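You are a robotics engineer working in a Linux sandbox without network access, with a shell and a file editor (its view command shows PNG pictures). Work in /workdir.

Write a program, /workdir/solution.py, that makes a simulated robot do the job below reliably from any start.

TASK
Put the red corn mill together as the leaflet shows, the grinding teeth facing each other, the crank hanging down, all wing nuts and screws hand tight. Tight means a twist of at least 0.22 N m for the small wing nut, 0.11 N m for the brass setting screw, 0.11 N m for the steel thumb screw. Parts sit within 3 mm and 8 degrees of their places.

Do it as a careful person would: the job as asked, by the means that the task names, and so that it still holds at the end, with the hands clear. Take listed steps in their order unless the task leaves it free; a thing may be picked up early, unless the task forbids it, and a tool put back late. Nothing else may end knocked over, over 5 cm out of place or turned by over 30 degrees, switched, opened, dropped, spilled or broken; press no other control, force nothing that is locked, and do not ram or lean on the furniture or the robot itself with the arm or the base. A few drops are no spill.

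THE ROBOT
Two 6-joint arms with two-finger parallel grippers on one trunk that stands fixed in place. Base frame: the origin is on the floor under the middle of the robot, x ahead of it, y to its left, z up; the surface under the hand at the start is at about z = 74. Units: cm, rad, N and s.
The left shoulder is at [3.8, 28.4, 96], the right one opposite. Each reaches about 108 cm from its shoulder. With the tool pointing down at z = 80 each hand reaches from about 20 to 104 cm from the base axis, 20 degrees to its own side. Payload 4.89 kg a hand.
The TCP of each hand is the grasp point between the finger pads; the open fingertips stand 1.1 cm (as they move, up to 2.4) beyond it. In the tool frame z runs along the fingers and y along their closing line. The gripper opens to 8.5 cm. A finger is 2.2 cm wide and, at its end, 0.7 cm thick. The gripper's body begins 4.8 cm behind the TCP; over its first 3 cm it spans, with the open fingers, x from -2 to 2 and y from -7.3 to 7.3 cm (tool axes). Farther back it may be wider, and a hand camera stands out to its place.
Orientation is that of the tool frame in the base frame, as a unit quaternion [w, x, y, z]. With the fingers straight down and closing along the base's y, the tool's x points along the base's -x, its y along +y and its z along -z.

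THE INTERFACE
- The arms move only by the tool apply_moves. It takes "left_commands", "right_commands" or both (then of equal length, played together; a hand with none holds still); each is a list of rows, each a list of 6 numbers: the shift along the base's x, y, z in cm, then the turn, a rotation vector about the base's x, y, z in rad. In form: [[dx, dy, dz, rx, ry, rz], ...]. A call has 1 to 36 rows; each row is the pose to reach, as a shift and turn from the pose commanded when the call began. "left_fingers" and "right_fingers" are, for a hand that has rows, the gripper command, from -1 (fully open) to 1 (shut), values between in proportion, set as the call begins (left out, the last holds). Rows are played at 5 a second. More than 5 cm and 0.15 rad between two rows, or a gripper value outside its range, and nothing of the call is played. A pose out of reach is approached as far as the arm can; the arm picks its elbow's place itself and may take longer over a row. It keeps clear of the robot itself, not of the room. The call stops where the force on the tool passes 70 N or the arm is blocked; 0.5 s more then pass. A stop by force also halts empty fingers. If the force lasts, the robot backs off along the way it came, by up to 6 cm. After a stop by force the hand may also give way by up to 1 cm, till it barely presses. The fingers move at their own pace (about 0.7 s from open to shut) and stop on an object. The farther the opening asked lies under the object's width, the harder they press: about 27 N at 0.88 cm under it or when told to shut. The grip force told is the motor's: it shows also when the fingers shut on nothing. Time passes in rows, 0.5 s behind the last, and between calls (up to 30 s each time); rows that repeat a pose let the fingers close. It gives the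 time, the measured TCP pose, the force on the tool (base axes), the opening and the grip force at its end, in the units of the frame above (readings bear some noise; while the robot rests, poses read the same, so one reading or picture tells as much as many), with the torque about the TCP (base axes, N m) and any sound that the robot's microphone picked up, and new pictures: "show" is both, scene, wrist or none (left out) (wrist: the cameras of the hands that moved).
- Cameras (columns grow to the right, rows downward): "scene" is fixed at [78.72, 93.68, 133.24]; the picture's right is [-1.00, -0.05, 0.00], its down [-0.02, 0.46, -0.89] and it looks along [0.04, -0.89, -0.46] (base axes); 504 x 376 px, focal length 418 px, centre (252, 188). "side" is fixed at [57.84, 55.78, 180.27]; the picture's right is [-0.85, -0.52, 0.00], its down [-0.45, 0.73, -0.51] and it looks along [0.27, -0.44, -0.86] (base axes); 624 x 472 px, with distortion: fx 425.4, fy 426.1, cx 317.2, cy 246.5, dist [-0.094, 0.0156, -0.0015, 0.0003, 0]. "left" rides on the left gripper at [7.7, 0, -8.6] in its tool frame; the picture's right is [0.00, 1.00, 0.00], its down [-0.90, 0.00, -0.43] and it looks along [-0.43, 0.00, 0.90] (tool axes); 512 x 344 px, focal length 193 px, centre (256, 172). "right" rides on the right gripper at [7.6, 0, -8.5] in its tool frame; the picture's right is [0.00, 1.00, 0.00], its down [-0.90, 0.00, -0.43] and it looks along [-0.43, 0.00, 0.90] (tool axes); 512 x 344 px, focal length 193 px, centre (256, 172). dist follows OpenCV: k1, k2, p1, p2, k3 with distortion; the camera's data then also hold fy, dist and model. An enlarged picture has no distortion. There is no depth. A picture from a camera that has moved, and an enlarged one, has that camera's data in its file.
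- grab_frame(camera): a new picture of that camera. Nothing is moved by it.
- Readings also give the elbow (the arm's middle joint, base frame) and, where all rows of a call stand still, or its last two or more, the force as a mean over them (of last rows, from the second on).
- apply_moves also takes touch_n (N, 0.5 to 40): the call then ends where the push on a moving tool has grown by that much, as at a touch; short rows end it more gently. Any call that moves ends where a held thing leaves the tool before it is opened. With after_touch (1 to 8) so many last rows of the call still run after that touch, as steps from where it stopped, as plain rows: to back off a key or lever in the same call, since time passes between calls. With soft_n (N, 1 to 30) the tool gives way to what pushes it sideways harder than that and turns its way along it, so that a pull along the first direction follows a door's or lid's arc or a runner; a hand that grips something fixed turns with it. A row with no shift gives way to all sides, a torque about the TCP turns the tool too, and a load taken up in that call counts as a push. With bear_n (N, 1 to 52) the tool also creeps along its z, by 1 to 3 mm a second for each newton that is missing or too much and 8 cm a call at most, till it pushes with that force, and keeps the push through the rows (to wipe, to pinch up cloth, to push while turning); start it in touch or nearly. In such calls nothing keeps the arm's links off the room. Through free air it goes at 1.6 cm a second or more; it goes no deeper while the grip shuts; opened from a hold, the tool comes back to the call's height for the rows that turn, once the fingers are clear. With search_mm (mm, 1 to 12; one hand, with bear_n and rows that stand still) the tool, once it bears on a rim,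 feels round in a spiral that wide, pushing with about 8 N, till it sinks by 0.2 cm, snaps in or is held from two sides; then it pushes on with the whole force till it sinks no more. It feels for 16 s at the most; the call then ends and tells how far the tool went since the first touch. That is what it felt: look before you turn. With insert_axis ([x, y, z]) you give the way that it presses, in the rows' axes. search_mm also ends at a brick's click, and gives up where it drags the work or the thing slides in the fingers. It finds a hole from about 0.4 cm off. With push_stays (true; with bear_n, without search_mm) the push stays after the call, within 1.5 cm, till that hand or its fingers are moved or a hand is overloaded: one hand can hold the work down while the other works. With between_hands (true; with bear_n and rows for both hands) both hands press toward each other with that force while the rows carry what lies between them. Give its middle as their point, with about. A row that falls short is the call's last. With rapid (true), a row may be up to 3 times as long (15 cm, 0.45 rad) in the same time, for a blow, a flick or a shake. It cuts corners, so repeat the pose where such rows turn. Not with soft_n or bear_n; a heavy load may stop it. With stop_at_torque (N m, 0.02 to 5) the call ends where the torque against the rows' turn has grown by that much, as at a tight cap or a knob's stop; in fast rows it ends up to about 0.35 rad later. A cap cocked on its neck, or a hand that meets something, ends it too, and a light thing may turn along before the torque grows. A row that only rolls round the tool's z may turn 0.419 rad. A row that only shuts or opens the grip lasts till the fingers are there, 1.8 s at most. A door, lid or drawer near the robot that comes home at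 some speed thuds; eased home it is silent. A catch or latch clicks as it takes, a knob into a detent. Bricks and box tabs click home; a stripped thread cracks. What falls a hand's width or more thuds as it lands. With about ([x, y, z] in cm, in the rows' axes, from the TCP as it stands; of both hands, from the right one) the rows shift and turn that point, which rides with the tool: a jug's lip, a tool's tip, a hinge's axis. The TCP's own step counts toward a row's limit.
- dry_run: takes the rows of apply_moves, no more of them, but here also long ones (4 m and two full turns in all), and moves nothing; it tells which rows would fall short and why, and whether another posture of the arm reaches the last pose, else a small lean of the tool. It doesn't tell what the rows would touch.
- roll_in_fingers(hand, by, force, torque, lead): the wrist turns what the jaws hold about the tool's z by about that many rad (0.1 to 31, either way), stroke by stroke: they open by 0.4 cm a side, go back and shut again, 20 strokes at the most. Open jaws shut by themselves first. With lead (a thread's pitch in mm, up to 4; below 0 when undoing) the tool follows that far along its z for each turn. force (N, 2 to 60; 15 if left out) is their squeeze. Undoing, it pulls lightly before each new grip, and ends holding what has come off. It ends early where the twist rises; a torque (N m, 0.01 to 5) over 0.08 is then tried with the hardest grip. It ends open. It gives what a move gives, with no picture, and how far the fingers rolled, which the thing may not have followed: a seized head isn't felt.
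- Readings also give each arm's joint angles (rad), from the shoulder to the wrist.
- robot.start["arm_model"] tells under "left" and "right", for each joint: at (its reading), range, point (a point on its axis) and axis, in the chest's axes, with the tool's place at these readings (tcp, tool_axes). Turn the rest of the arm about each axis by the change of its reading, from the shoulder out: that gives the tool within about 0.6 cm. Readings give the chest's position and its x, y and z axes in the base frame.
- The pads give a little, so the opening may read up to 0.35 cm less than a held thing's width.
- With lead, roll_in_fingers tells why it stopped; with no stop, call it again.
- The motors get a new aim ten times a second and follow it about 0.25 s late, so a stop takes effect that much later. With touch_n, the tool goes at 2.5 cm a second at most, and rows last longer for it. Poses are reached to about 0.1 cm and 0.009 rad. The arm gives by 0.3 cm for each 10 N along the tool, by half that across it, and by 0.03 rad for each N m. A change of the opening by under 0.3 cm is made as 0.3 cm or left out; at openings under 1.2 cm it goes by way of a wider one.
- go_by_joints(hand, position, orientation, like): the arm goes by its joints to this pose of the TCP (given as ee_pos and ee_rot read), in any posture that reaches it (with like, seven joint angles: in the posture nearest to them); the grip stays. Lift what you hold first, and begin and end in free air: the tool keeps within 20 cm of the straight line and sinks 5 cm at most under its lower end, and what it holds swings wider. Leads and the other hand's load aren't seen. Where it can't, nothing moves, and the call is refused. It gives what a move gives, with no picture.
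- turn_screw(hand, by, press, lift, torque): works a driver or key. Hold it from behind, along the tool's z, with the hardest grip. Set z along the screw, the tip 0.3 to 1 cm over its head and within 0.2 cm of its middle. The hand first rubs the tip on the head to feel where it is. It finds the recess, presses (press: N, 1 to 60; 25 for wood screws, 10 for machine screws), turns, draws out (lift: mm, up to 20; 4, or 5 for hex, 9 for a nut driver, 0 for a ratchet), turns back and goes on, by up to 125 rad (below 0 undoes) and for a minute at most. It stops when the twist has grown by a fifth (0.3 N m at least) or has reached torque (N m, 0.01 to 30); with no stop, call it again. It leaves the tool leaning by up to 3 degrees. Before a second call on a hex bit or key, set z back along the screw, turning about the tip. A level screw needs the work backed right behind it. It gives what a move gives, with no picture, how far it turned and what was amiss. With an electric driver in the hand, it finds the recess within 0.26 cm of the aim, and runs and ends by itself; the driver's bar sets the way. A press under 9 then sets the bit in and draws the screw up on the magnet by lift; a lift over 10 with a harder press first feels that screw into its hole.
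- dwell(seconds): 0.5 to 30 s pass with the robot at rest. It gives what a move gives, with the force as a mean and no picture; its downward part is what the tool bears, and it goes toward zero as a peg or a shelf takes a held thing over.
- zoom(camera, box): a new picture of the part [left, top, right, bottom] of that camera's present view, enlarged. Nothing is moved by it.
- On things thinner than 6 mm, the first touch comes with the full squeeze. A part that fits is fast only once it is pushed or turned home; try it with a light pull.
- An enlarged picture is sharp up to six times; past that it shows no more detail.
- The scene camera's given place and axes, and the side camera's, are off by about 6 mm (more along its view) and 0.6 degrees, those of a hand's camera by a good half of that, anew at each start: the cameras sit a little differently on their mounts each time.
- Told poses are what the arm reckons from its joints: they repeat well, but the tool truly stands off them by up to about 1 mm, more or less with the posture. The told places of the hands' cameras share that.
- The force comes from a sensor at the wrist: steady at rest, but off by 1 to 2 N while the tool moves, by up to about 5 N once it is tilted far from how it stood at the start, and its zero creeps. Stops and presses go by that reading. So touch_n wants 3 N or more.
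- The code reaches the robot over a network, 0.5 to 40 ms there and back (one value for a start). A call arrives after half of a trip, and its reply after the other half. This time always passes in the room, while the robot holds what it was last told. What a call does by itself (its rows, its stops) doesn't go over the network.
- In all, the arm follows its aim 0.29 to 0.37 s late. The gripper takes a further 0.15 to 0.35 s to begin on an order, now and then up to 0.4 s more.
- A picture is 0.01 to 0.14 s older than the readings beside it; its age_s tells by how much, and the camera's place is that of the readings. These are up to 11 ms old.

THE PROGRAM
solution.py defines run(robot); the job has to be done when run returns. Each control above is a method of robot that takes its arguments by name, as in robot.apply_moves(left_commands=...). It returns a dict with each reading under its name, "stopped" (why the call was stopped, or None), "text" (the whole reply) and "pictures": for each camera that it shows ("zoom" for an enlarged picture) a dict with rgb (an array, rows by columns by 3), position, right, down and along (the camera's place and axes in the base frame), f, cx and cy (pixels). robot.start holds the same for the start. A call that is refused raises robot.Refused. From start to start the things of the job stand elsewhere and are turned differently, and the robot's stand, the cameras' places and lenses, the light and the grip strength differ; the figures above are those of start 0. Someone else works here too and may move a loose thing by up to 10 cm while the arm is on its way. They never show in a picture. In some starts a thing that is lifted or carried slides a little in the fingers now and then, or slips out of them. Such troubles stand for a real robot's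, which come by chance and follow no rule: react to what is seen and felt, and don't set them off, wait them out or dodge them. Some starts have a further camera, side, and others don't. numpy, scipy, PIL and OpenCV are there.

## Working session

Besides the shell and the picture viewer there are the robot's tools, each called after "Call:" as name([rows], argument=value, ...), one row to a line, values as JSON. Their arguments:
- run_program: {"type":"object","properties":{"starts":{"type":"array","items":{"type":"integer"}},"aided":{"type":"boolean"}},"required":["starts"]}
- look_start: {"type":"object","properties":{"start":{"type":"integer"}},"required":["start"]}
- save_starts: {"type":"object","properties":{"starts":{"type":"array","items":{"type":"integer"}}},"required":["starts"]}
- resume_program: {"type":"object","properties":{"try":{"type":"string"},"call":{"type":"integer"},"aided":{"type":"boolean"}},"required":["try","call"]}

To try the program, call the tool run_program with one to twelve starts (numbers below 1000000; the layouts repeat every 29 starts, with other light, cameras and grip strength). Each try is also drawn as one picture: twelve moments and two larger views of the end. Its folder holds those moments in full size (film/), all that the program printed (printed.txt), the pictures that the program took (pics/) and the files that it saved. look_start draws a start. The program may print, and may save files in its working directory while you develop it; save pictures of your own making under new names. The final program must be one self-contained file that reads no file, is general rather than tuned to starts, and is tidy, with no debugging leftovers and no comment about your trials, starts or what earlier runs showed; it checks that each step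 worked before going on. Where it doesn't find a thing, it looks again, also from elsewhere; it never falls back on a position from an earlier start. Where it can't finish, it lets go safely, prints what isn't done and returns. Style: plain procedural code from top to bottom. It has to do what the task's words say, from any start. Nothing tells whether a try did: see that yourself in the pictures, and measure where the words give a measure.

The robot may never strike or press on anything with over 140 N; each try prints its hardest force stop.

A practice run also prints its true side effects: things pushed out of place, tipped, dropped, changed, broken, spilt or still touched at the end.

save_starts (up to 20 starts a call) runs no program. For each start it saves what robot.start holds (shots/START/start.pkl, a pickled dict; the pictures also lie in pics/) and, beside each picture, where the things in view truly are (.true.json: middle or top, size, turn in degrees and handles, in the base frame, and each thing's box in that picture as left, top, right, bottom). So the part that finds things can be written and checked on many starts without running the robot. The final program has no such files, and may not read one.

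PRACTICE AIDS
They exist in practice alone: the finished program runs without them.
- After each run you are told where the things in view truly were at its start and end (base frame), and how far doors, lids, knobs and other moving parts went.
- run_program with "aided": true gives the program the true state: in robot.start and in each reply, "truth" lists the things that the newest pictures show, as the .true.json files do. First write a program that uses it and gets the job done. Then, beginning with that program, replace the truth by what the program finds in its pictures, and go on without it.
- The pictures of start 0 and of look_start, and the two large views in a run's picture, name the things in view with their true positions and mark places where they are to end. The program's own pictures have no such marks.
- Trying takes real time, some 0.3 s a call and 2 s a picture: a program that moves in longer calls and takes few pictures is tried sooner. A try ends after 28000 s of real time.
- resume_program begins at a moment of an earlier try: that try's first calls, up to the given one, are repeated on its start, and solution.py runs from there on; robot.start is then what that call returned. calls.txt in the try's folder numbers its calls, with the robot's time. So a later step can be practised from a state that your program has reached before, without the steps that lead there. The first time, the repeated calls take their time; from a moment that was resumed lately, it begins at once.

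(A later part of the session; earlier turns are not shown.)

Call:
run_program(starts=[4,5,6], aided=true)

```text
start 4: the program ran to its end; ended at 1433 s after 615 calls; force stops 0; side effects: none; picture: runs/022_start4/film.png
truly, at the start (base frame, cm): notched grinding ring middle [80.5, 34.9, 79.0], turned 90.0 degrees; feed auger middle [70.2, 27.4, 77.8], turned 0.0 degrees; hubbed grinding disc middle [80.5, 28.6, 79.1], turned 90.0 degrees; brass thrust thimble middle [74.7, -12.5, 75.8], turned -77.0 degrees; bridge yoke middle [82.2, 22.4, 76.1], turned 87.0 degrees; brass shaft collar middle [70.6, -2.9, 75.4], turned -102.0 degrees; mill crank middle [70.5, -30.6, 75.4], turned -82.0 degrees; arched plate guard middle [70.5, 5.0, 77.6], turned -90.0 degrees; funnel hopper middle [70.1, -47.6, 79.4], turned -110.0 degrees; wooden hopper cover middle [96.9, -36.6, 76.0], turned -64.0 degrees; small wing nut middle [87.9, 28.9, 75.9], turned -112.0 degrees; small wing nut middle [89.0, 34.5, 75.9], turned -114.0 degrees; brass setting screw middle [91.5, 24.2, 77.2], turned -90.0 degrees; steel thumb screw middle [70.5, -14.5, 77.2], turned -90.0 degrees
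truly, at the end (base frame, cm): notched grinding ring middle [85.5, -0.1, 90.4], turned 0.0 degrees; feed auger middle [85.5, -6.6, 90.4], turned 13.0 degrees; hubbed grinding disc middle [85.6, 1.4, 90.4], turned 12.0 degrees; brass thrust thimble middle [85.5, 3.3, 90.4], turned 0.0 degrees; bridge yoke middle [85.5, 5.0, 90.4], turned -146.0 degrees; brass shaft collar middle [85.5, -13.8, 90.4], turned 0.0 degrees; mill crank middle [85.3, -18.6, 84.7], turned -93.0 degrees; arched plate guard middle [85.5, -0.5, 95.1], turned -90.0 degrees; funnel hopper middle [85.5, -5.9, 99.3], turned -14.0 degrees; wooden hopper cover middle [85.4, -5.9, 105.9], turned -33.0 degrees; small wing nut middle [91.1, 6.2, 90.5], turned 180.0 degrees; small wing nut middle [79.9, 6.2, 90.5], turned 180.0 degrees; brass setting screw middle [85.5, 6.1, 90.4], turned 180.0 degrees; steel thumb screw middle [85.5, -15.6, 93.1], turned 140.0 degrees
ALL DONE

start 5: the program ran to its end; ended at 1497 s after 614 calls; force stops 0; side effects: none; picture: runs/022_start5/film.png
truly, at the start (base frame, cm): notched grinding ring middle [80.5, 34.9, 79.0], turned 90.0 degrees; feed auger middle [70.2, 27.4, 77.8], turned 0.0 degrees; hubbed grinding disc middle [80.5, 28.6, 79.1], turned 90.0 degrees; brass thrust thimble middle [79.1, -5.4, 75.8], turned -79.0 degrees; bridge yoke middle [81.1, 22.2, 76.1], turned 82.0 degrees; brass shaft collar middle [73.1, -5.5, 75.4], turned -72.0 degrees; mill crank middle [73.0, -26.8, 75.4], turned -100.0 degrees; arched plate guard middle [70.5, 5.0, 77.6], turned -90.0 degrees; funnel hopper middle [74.2, -47.3, 79.4], turned -82.0 degrees; wooden hopper cover middle [104.4, -27.2, 76.0], turned -113.0 degrees; small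 wing nut middle [87.8, 35.9, 75.9], turned -100.0 degrees; small wing nut middle [87.3, 27.9, 75.9], turned -94.0 degrees; brass setting screw middle [91.5, 24.2, 77.2], turned -90.0 degrees; steel thumb screw middle [70.5, -14.5, 77.2], turned -90.0 degrees
truly, at the end (base frame, cm): notched grinding ring middle [85.5, -0.1, 90.4], turned 0.0 degrees; feed auger middle [85.5, -6.6, 90.4], turned 175.0 degrees; hubbed grinding disc middle [85.5, 1.4, 90.4], turned 176.0 degrees; brass thrust thimble middle [85.5, 3.3, 90.4], turned 0.0 degrees; bridge yoke middle [85.5, 5.0, 90.4], turned -150.0 degrees; brass shaft collar middle [85.5, -13.8, 90.4], turned 180.0 degrees; mill crank middle [85.4, -18.7, 84.7], turned -93.0 degrees; arched plate guard middle [85.5, -0.5, 95.1], turned -90.0 degrees; funnel hopper middle [85.6, -6.0, 99.3], turned 5.0 degrees; wooden hopper cover middle [85.4, -6.0, 105.9], turned -157.0 degrees; small wing nut middle [79.9, 6.2, 90.5], turned 180.0 degrees; small wing nut middle [91.1, 6.2, 90.5], turned 180.0 degrees; brass setting screw middle [85.5, 6.1, 90.4], turned 180.0 degrees; steel thumb screw middle [85.4, -15.7, 93.1], turned 143.0 degrees
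ALL DONE

start 6: the program ran to its end; ended at 276 s after 133 calls; force stops 0; side effects: none; picture: runs/022_start6/film.png
truly, at the start (base frame, cm): notched grinding ring middle [80.5, 34.9, 79.0], turned 90.0 degrees; feed auger middle [70.2, 27.4, 77.8], turned 0.0 degrees; hubbed grinding disc middle [80.5, 28.6, 79.1], turned 90.0 degrees; brass thrust thimble middle [82.7, 2.1, 75.8], turned -117.0 degrees; bridge yoke middle [81.7, 22.9, 76.1], turned 111.0 degrees; brass shaft collar middle [70.6, -0.3, 75.4], turned -92.0 degrees; mill crank middle [74.3, -28.3, 75.4], turned -87.0 degrees; arched plate guard middle [70.5, 5.0, 77.6], turned -90.0 degrees; funnel hopper middle [71.3, -46.8, 79.4], turned -90.0 degrees; wooden hopper cover middle [101.2, -36.8, 76.0], turned -68.0 degrees; small wing nut middle [87.6, 31.7, 75.9], turned -91.0 degrees; small wing nut middle [91.5, 30.2, 75.9], turned -90.0 degrees; brass setting screw middle [91.5, 24.2, 77.2], turned -90.0 degrees; steel thumb screw middle [70.5, -14.5, 77.2], turned -90.0 degrees
truly, at the end (base frame, cm): notched grinding ring middle [85.5, -0.1, 90.4], turned 90.0 degrees; feed auger middle [85.5, -6.6, 90.4], turned 6.0 degrees; hubbed grinding disc middle [85.6, 1.4, 90.4], turned 6.0 degrees; brass thrust thimble middle [82.7, 2.1, 75.8], turned -117.0 degrees; bridge yoke middle [81.7, 22.9, 76.1], turned 111.0 degrees; brass shaft collar middle [70.6, -0.3, 75.4], turned -92.0 degrees; mill crank middle [74.3, -28.3, 75.4], turned -87.0 degrees; arched plate guard middle [70.5, 5.0, 77.6], turned -90.0 degrees; funnel hopper middle [71.3, -46.8, 79.4], turned -90.0 degrees; wooden hopper cover middle [101.2, -36.8, 76.0], turned -68.0 degrees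; small wing nut middle [87.6, 31.7, 75.9], turned -91.0 degrees; small wing nut middle [91.5, 30.2, 75.9], turned -90.0 degrees; brass setting screw middle [91.5, 24.2, 77.2], turned -90.0 degrees; steel thumb screw middle [70.5, -14.5, 77.2], turned -90.0 degrees; corn mill leaflet middle [116.8, 25.4, 87.3], turned -94.0 degrees
!! SETBACK thimble there is no room to take the thimble width 3.46 at [85.73  6.17 95.68] call 131
```

```bash
cd /workdir; ls; ls src; wc -l src/*; cat mk.sh; cat x1.py xz.py; cat p.sh
```

```text
__pycache__
b_old.py
body.pkl
body2.pkl
e1.py
f1.py
f2.py
f3.py
f4.py
f5.py
f6.py
f7.py
f8.py
kin.py
lib0.py
mk.sh
mont.py
off.py
ol.py
p.sh
pics
runs
shapefit.py
shots
solution.py
src
start0
t1.py
t2.py
t3.py
t4.py
v
x0.py
x1.py
x2.py
xz.py
a_math.py
b_solid.py
c_things.py
d_arm.py
e_see.py
f_find.py
f_grips.py
g_handle.py
h_screw.py
x_run.py
y_dev.py
   80 src/a_math.py
  133 src/b_solid.py
  156 src/c_things.py
  223 src/d_arm.py
  207 src/e_see.py
  153 src/f_find.py
   35 src/f_grips.py
  184 src/g_handle.py
   84 src/h_screw.py
   18 src/x_run.py
  143 src/y_dev.py
 1416 total
#!/bin/bash
cd /workdir
cat src/a_math.py src/b_solid.py src/c_things.py src/d_arm.py src/e_see.py $(ls src/[f-x]_*.py 2>/dev/null) src/y_dev.py "$@" > solution.py
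python3 -m py_compile solution.py

def run(robot):
    fresh(robot)
    survey()
    if where["ring"][1, 1] < 0: where["ring"] = where["ring holder"] = where["ring"] @ shift(y=0.69) @ spin(Z, np.pi)
    save("cal")
    for name in SEATS:
        hand = PARTS[name]["hand"]
        for attempt in range(4):
            try:
                if name not in where: search(name, None)
                if not hands[hand]["load"]:
                    take(name)
                put_on(name)
                break
            except Setback as trouble:
                print("!! SETBACK", name, trouble, "width", width(hand), "at", tool(hand)[:3, 3], "call", DEV["n"])
                save("trouble%d" % DEV["n"])
                call("dwell", seconds=2); call("grab_frame", camera="scene")
                print([(t["name"], t["centre"], t["yaw"]) for t in readings["truth"] if name.split()[-1] in t["name"]])
                if "not where it was" in str(trouble) or "is not between" in str(trouble):
                    set_fingers(hand, PARTS[name]["opening"]); go(hand, back(tool(hand), 5))
                    search(name, where.pop(name)[:3, 3])
                else:
                    return
        else:
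            return
        save(name.split()[0])
    park("right"); park("left")
    print("ALL DONE")
run = logged(run)
#!/bin/bash
# prints of a run without the mill's registrations: p.sh RUN[_startN] [width]
for d in /workdir/runs/$(printf %03d $((10#${1%%_*})))_$( [[ $1 == *_* ]] && echo start${1##*_} || echo '*'); do
echo "### $d"; grep -v "fit mill  moved" $( [ -f $d/log.txt ] && echo $d/log.txt || echo $d/printed.txt) | sed 's/| None | *$//; s/  */ /g' | cut -c1-${2:-200}
done
```

```bash
cd /workdir; cat src/a_math.py src/b_solid.py src/c_things.py
```

```text
import cv2
import numpy as np
from scipy.optimize import least_squares
from scipy.spatial import cKDTree
from scipy.spatial.transform import Rotation

X, Y, Z = np.eye(3)


# ---------------------------------------------------------------- poses (4 x 4 matrices, cm)

def vec(*values):
    return np.array(values, float)


def unit(v):
    v = np.asarray(v, float)
    return v / np.maximum(np.linalg.norm(v, axis=-1, keepdims=True), 1e-12)


def pose(place=(0, 0, 0), turn=(0, 0, 0)):
    T = np.eye(4)
    T[:3, :3] = cv2.Rodrigues(vec(*turn))[0]
    T[:3, 3] = place
    return T


def shift(x=0.0, y=0.0, z=0.0):
    return pose((x, y, z))


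def spin(axis, angle):
    return pose(turn=np.asarray(axis, float) * angle)


def turns(axis, count):
    return [spin(axis, 2 * np.pi * k / count) for k in range(count)]


def aim(place, z, x):
    """The pose at a place with its z along one direction and its x toward another."""
    z = unit(z)
    x = unit(x - z * np.dot(x, z))
    T = np.eye(4)
    T[:3] = np.c_[x, np.cross(z, x), z, place]
    return T


def inv(T):
    return np.linalg.inv(T)


def apply(T, points):
    return np.asarray(points, float) @ T[:3, :3].T + T[:3, 3]


def turn_of(T):
    return Rotation.from_matrix(T[:3, :3]).as_rotvec()


def moved(T, offset):
    """T shifted by an offset given in the outer frame."""
    return pose(offset) @ T


def distance(a, b):
    return float(np.linalg.norm(a[:3, 3] - b[:3, 3]))


def angle(a, b):
    return float(np.linalg.norm(turn_of(inv(a) @ b)))


def between(a, b, share):
    """The pose that share of the way from a to b."""
    T = a @ pose(turn=turn_of(inv(a) @ b) * share)
    T[:3, 3] = a[:3, 3] + (b - a)[:3, 3] * share
    return T



# ---------------------------------------------------------------- solids and their outlines

def loft(outlines, heights, axis):
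    """A solid through flat outlines that are stacked along axis 0, 1 or 2."""
    rings = np.array([np.c_[o, np.full(len(o), h)] for o, h in zip(outlines, heights)])
    return rings[..., [[2, 0, 1], [0, 2, 1], [0, 1, 2]][axis]]


def lathe(axis, *profile, sides=32):
    """A turned solid from (radius, height) pairs; a negative radius is half the side of a square."""
    a = np.arange(sides) * 2 * np.pi / sides
    circle = np.c_[np.cos(a), np.sin(a)]
    square = circle / np.abs(circle).max(1, keepdims=True)
    return loft([circle * r if r >= 0 else square * -r for r, _ in profile], [h for _, h in profile], axis)


def rod(axis, radius, low, high, sides=32):
    return lathe(axis, (0, low), (radius, low), (radius, high), (0, high), sides=sides)


def prism(axis, outline, low, high):
    outline = np.asarray(outline, float)
    middle = np.broadcast_to(outline.mean(0), outline.shape)
    return loft([middle, outline, outline, middle], [low, low, high, high], axis)


def block(x, y, z):
    return prism(2, [(x[0], y[0]), (x[1], y[0]), (x[1], y[1]), (x[0], y[1])], *z)


def mirrored(solid, axis=0):
    return [solid, solid * np.where(np.arange(3) == axis, -1, 1)]


def shape(*solids):
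    """Triangles, edges with the normals of the two faces that meet there, and points all over the surface."""
    triangles, edges = [], []
    for s in solids:
        n = np.roll(s, -1, 1)
        triangles += [np.stack([s[:-1], n[:-1], n[1:]], 2), np.stack([s[:-1], n[1:], s[1:]], 2)]
        normal = unit(np.cross(n[1:] - s[:-1], s[1:] - n[:-1]))
        padded = np.concatenate([normal[-1:], normal, normal[:1]])
        first = 0 if np.allclose(s[0], s[-1]) else 1
        edges += [np.stack([s, n, padded[:-1], padded[1:]], 2)[first:-1],
                  np.stack([s[:-1], s[1:], np.roll(normal, 1, 1), normal], 2)]
    triangles = np.concatenate([t.reshape(-1, 3, 3) for t in triangles])
    edges = np.concatenate([e.reshape(-1, 4, 3) for e in edges])
    area = np.linalg.norm(np.cross(triangles[:, 1] - triangles[:, 0], triangles[:, 2] - triangles[:, 0]), axis=1)
    chance = np.random.default_rng(0)
    picked = triangles[chance.choice(len(area), int(area.sum() * 6), p=area / area.sum())]
    points = np.r_[triangles.reshape(-1, 3), (picked * chance.dirichlet([0.5] * 3, len(picked))[..., None]).sum(1)]
    points = points[np.unique(np.round(points / 0.45), axis=0, return_index=True)[1]]
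    return {"triangles": triangles[area > 1e-6], "edges": edges, "points": points}


def pixels(picture, points):
    """Pixel places of points given in the camera's frame."""
    return points[..., :2] / np.maximum(points[..., 2:], 0.5) * picture["f"] + picture["centre"]


def hidden(points, triangles, slack=0.06):
    """Which points (camera frame) lie behind one of the triangles."""
    a, b, c = triangles[triangles[:, :, 2].max(1) > 0].transpose(1, 0, 2)
    planes = np.stack([np.cross(b, c), np.cross(c, a), np.cross(a, b)])
    volume = (a * planes[0]).sum(1)
    planes = (planes / np.where(np.abs(volume) < 1e-9, 1e-9, volume)[:, None]).astype(np.float32)
    rays = points.astype(np.float32)
    u, v, w = rays @ planes[0].T, rays @ planes[1].T, rays @ planes[2].T
    behind = u + v + w > 1 + slack / np.linalg.norm(points, axis=1)[:, None]
    return ((u > 0) & (v > 0) & (w > 0) & behind).any(1)


def outline(picture, form, seen, blockers=(), gap=4.0, margin=3):
    """Points on the edges of a shape that show in a picture, and the edges' directions (shape's frame).

    seen is the shape's pose in the camera's frame; blockers are (shape, seen) pairs that may hide it."""
    a, b, n1, n2 = form["edges"].transpose(1, 0, 2)
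    sight = unit((a + b) / 2 - inv(seen)[:3, 3])
    rim = (n1 * sight).sum(1) * (n2 * sight).sum(1) < 0
    sharp = np.abs((n1 * n2).sum(1)) < 0.8
    span = np.linalg.norm(pixels(picture, apply(seen, b)) - pixels(picture, apply(seen, a)), axis=1)
    ends = np.cumsum(np.minimum(span, 600) * (rim | sharp))
    marks = np.arange(gap / 2, ends[-1], gap)
    k = np.searchsorted(ends, marks)
    share = (ends[k] - marks) / np.minimum(span[k], 600)
    points = a[k] + share[:, None] * (b - a)[k]
    q = apply(seen, points)
    at = pixels(picture, q)
    keep = (q[:, 2] > 1) & (at > margin).all(1) & (at < picture["size"] - 1 - margin).all(1)
    normal = unit(np.cross(sight[k], (b - a)[k])) @ seen[:3, :3].T * 0.004
    if keep.any():
        solid = np.concatenate([apply(T, f["triangles"]) for f, T in [(form, seen), *blockers]])
        corners = pixels(picture, solid)
        solid = solid[(corners.max(1) > at[keep].min(0)).all(1) & (corners.min(1) < at[keep].max(0)).all(1)
                      & (solid[..., 2].min(1) < q[:, 2].max())]
        keep[keep] = ~(hidden((q + normal)[keep], solid) & hidden((q - normal)[keep], solid))
    return points[keep], unit(b - a)[k][keep]


def edge_frames(picture, seen, points, directions):
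    """Pixel places of outline points and the unit normals of the outline there."""
    at = pixels(picture, apply(seen, points))
    along = unit(pixels(picture, apply(seen, points + 0.01 * directions)) - at)
    return at, along[:, ::-1] * (1, -1)


def edge_offsets(picture, at, normal, reach):
    """How far along each normal the likeliest colour edge lies (pixels), and how strong it is."""
    n = int(np.ceil(reach)) + 2
    steps = np.arange(-n, n + 1.0)
    grid = (at[:, None, None] + steps[:, None, None] * normal[:, None, None]
            + np.arange(-2.0, 3)[:, None] * (normal[:, ::-1] * (1, -1))[:, None, None])
    grid = grid.reshape(len(at), -1, 2).astype(np.float32)
    colour = cv2.remap(picture["image"], grid, None, cv2.INTER_LINEAR, borderMode=cv2.BORDER_REPLICATE)
    colour = colour.reshape(len(at), len(steps), 5, 3).mean(2)
    g = np.linalg.norm(colour[:, 2:] - colour[:, :-2], axis=2)
    left, mid, right = g[:, :-2], g[:, 1:-1], g[:, 2:]
    merit = (mid >= left) * (mid > right) * mid / (mid + 8) * np.exp(-(steps[2:-2] / reach) ** 2)
    rows, best = np.arange(len(at)), merit.argmax(1)
    left, mid, right = left[rows, best], mid[rows, best], right[rows, best]
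    fine = np.clip(0.5 * (right - left) / np.maximum(2 * mid - left - right, 1e-6), -0.5, 0.5)
    return steps[2:-2][best] + fine, mid * (merit.max(1) > 0)


def prepared(raw):
    """A picture in Lab colours, with its lens data."""
    lab = cv2.cvtColor(np.asarray(raw["rgb"], np.float32) / 255, cv2.COLOR_RGB2Lab)
    image = cv2.GaussianBlur(lab * np.float32([1, 1.2, 1.2]), (0, 0), 0.9)
    return {"image": image, "size": vec(*image.shape[1::-1]), "f": float(raw["f"]),
            "centre": vec(raw["cx"], raw["cy"]) - 0.5, "maps": {}}


# ---------------------------------------------------------------- the mill's parts, each in its own frame

def body_solids():
    """The origin is on the mill's axis in the spigot's face; y points out of the front and z up."""
    return [lathe(1, (0, -9), (2.04, -9), (2.04, -0.16), (2.2, 0), (2.3, 0), (2.4, -0.1), (2.4, -0.8), (3.09, -0.8),
                  (3.09, -1.41), (2.69, -1.41), (2.69, -10.8), (1.5, -12), (1.29, -13.6), (0.87, -13.6),
                  (0.87, -11.6), (0, -11.6)),
            lathe(2, (2.7, 0), (2.7, 5.19), (2.27, 5.19), (2.27, 1.8), (0, 1.8)) + (0, -6.3, 0),
            *mirrored(block((2.6, 6.35), (-1.94, -1.02), (-0.856, 0.856))),
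            *mirrored(lathe(1, (0, -1.02), (0.743, -1.02), (0.743, 4), (0.3, 4), (0.3, 5.57), (0.22, 5.65), (0, 5.65),
                            sides=24) + (5.6, 0, 0)),
            prism(2, [(-0.35, -0.8), (0.35, -0.8), (0.35, -0.16), (0.2, 0), (-0.2, 0), (-0.35, -0.16)], 2.3, 2.71),
            lathe(2, (-0.59, 2.5), (-0.59, 4), (-0.41, 4), (-0.41, 5.45), (-0.28, 5.8), (0, 5.8), sides=8)
            + (0, -2.31, 0),
            rod(2, 1.5, -10, -2.3) + (0, -6.3, 0),
            block((-4.75, 4.75), (-11.21, -1.39), (-15.5, -14.63))]


def ring_solids():
    a = np.linspace(0.193, 2 * np.pi - 0.193, 34)
    circle = np.c_[np.sin(a), np.cos(a)]
    bore, mouth = (np.r_[[(0.47, 2.81)], circle * r, [(-0.47, 2.81)]] for r in (2.45, 2.55))
    rim = np.r_[[(0.05, 1)], circle, [(-0.05, 1)]] * 4.09
    return [loft([mouth, rim, rim, bore, bore, mouth], [0, 0, 0.69, 0.69, 0.1, 0], 1)]


def auger_solids():
    turns = np.linspace(0, 4.25, 103)[:, None]
    radius, side = vec(1.11, 1.99, 1.99, 1.11), vec(-0.31, -0.2, 0.2, 0.31)
    flights = np.stack([radius * np.sin(2 * np.pi * turns), -9.7 + 2.15 * turns + side,
                        radius * np.cos(2 * np.pi * turns)], -1)
    return [flights, lathe(1, (0, -17.35), (-0.32, -17.35), (-0.563, -16.75), (-0.563, -14.55), (0.8, -14.55),
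                           (0.8, -11.32), (1.11, -11.32), (1.99, -10.43), (1.99, -10.13), (1.21, -10.13),
                           (1.21, -0.34), (1.99, -0.34), (1.99, 0), (-0.804, 0), (-0.804, 1.56), (-0.52, 2.12),
                           (0.5, 2.12), (0.5, 3.34), (0.4, 3.44), (0, 3.44))]


def guard_solids():
    a = np.linspace(-1.048, 1.048, 9)[:, None]
    radius, side = vec(4.49, 4.8, 4.8, 4.49), vec(1.19, 1.19, 3.8, 3.8)
    arch = np.stack([radius * np.sin(a), side + 0 * a, radius * np.cos(a) - 4], -1)
    first, last = (np.broadcast_to(end.mean(0), (1, 4, 3)) for end in arch[[0, -1]])
    return [np.concatenate([first, arch, last]),
            lathe(2, (-0.418, 0), (-0.754, 0), (-0.754, 1.6), (-0.418, 1.6), (-0.418, 0), sides=8),
            block((-0.59, 0.59), (0.754, 1.21), (0.62, 1.15)), block((-0.49, 0.49), (1.21, 3.58), (0.78, 2.96))]


def screw_solids(half_head, shank, collar):
    head = half_head + [(-x, z) for x, z in half_head[::-1]]
    return [lathe(2, (0, 0), (shank, 0), (shank, 1.9), (collar, 1.9), (collar, 2.2), (0, 2.2), sides=24),
            prism(1, head, -0.28, 0.28)]


NUT = shape(lathe(2, (0.32, 0), (0.84, 0), (0.7, 1), (0.32, 1), (0.32, 0), sides=24),
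            *mirrored(prism(1, [(0.5, 0.05), (1.7, 0.8), (1.7, 1.7), (1.19, 1.9), (0.5, 0.98)], -0.227, 0.227)))
SOCKET = shape(rod(2, 1.1, -0.2, 1.8))
SHAPES = {
    "mill": shape(*body_solids()),
    "ring": shape(*ring_solids()),
    "auger": shape(*auger_solids()),
    "disc": shape(lathe(1, (-0.83, 0), (4.09, 0), (4.09, 0.69), (1.59, 0.69), (1.59, 2.02), (-0.83, 2.02), (-0.83, 0))),
    "thimble": shape(lathe(2, (0, 0), (1, 0), (1, 1.5), (0.78, 1.62), (0, 1.62))),
    "yoke": shape(lathe(1, (0.4, -0.51), (1.08, -0.51), (1.08, 0.9), (0.4, 0.9), (0.4, -0.51)),
                  *mirrored(lathe(1, (0.49, -0.5), (1.09, -0.5), (1.09, 0.5), (0.49, 0.5), (0.49, -0.5)) + (5.6, 0, 0)),
                  *mirrored(block((0.8, 4.8), (-0.454, 0.454), (-0.7, 0.7)))),
    "first wing nut": NUT,
    "second wing nut": NUT,
    "setting screw": shape(*screw_solids([(0.69, 2.13), (2, 2.65), (2, 3.62), (1.5, 4)], 0.4, 0.7)),
    "collar": shape(lathe(2, (0.827, 0), (1.39, 0), (1.39, 0.9), (0.9, 0.9), (0.827, 0.82), (0.827, 0))),
    "crank": shape(lathe(1, (-0.585, -1.1), (1.4, -1.1), (1.4, 1.1), (-0.585, 1.1), (-0.585, -1.1)),
                   lathe(2, (0.785, 1), (0.785, 2.19), (0.3, 2.19), (0.3, 1), sides=24),
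                   prism(1, [(-0.89, -1), (0.89, -1), (0.62, -12.7), (-0.62, -12.7)], -0.4, 0.4),
                   lathe(1, (0, -0.4), (1.1, -0.4), (1.41, -0.9), (1.41, -7.5), (0.9, -7.92), (0, -7.92), sides=24)
                   + (0, 0, -12)),
    "thumb screw": shape(*screw_solids([(0.58, 2.07), (1.4, 2.62), (1.4, 3.62), (0.9, 4)], 0.3, 0.65)),
    "guard": shape(*guard_solids()),
    "hopper": shape(lathe(2, (1.77, 0), (2.16, 0), (2.16, 1.75), (2.69, 1.75), (6.25, 9.3), (6.14, 10.76),
                          (5.83, 10.76), (5.83, 9.3), (1.77, 1.75), (1.77, 0))),
    "cover": shape(lathe(2, (0, 0), (5.45, 0), (5.45, 0.76), (6.5, 0.76), (6.5, 1.5), (1.25, 1.7), (1.25, 3.8),
                         (0.96, 4.1), (0, 4.1))),
    "board": shape(block((-19.85, 5.95), (-17.65, 8.1), (-16.5, -15.5)),
                   lathe(2, (4.2, -14.63), (2.2, -13), (1.5, -10)) + (0, -6.3, 0)),
    "backdrop": shape(prism(1, [(10, -16.5), (10.2, -16.5), (25.2, 11), (25, 11)], -3, 55)),
    "ring holder": shape(block((-3.05, 3.05), (-0.7, -0.05), (-4.1, -2.3)),
                         block((-3.05, 3.05), (0.85, 1.45), (-4.1, -2.3))),
    "disc holder": shape(block((-3.05, 3.05), (-0.7, -0.1), (-4.1, -2.35)),
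                         block((-3.05, 3.05), (0.8, 1.45), (-4.1, -2.35)),
                         block((-14.4, 14), (-11.95, 11.3), (-5.1, -4.1)),
                         *[block((x, x + 2), (y, y + 0.7), (-4.1, -3.1)) for x in (-0.25, 5.3) for y in (-8.7, -6.8)],
                         *[rod(2, 0.25, -4.1, -3.5, sides=8) + (11, y, 0) for y in (2.6, 8.45)]),
    "auger holder": shape(*[s for y in ((-9.85, -8.7), (-1.95, -0.65))
                            for s in mirrored(block((1.7, 2.8), y, (-2.8, -1.1)))]),
    "guard holder": shape(block((-0.6, 0.6), (-0.6, 0.6), (-2.05, 0))),
    "setting screw holder": SOCKET,
    "thumb screw holder": SOCKET,
}

FORWARD, BACKWARD = spin(X, -np.pi / 2), spin(X, np.pi / 2)
SEATS = {  # in the mill's frame and in the leaflet's order
    "ring": shift(y=-0.8),
    "auger": shift(y=-0.03),
    "disc": shift(y=0.12),
    "thimble": shift(y=2.15) @ FORWARD,
    "yoke": shift(y=4.46),
    "first wing nut": shift(-5.6, 4.95) @ FORWARD,
    "second wing nut": shift(5.6, 4.95) @ FORWARD,
    "setting screw": shift(y=3.77) @ FORWARD,
    "collar": shift(y=-13.6) @ BACKWARD,
    "crank": shift(y=-15.65),
    "thumb screw": shift(0, -15.65, 0.56),
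    "guard": shift(0, -2.31, 4),
    "hopper": shift(0, -6.3, 3.44),
    "cover": shift(0, -6.3, 13.44),
}

ALIKE = {"thimble": turns(Z, 36), "collar": turns(Z, 36), "hopper": turns(Z, 36), "cover": turns(Z, 36),
         "first wing nut": turns(Z, 2), "second wing nut": turns(Z, 2), "setting screw": turns(Z, 2),
         "thumb screw": turns(Z, 2)}
LAID_OUT = {  # how the parts stand on the table, on a board or in their holders, the most distinct ones first
    "hopper": [shift(), shift(z=1)],
    "cover": [shift(), shift(z=1)],
    "crank": [shift(z=z) @ spin(Y, np.pi / 2) for z in (1.4, 2.4)],
    "auger": [shift(z=3.8)],
    "ring": [shift(z=5.05)],
    "disc": [shift(z=5.1)],
    "guard": [shift(z=3.05)],
    "yoke": [shift(z=1.1), shift(z=2.1)],
    "collar": [shift(), shift(z=1)],
    "thimble": [shift(), shift(z=1)],
    "thumb screw": [shift(z=1.2)],
    "setting screw": [shift(z=1.2)],
    "first wing nut": [shift(), shift(z=1)],
    "second wing nut": [shift(), shift(z=1)],
}
CARRIERS = {"setting screw": "yoke", "thumb screw": "crank", "cover": "hopper"}

link = {}       # the robot
readings = {}   # its latest readings
where = {}      # the poses of the things that have been found, in the base frame
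hands = {"left": {"lens": shift(), "load": None}, "right": {"lens": shift(), "load": None}}


class Setback(Exception):
    """A step did not go as it should."""


def points_of(name):
    return apply(where[name], SHAPES[name]["points"])


def seat_of(name):
    """Where a part belongs, going by the part that carries it."""
    carrier = CARRIERS.get(name)
    return (where[carrier] @ inv(SEATS[carrier]) if carrier else where["mill"]) @ SEATS[name]
```

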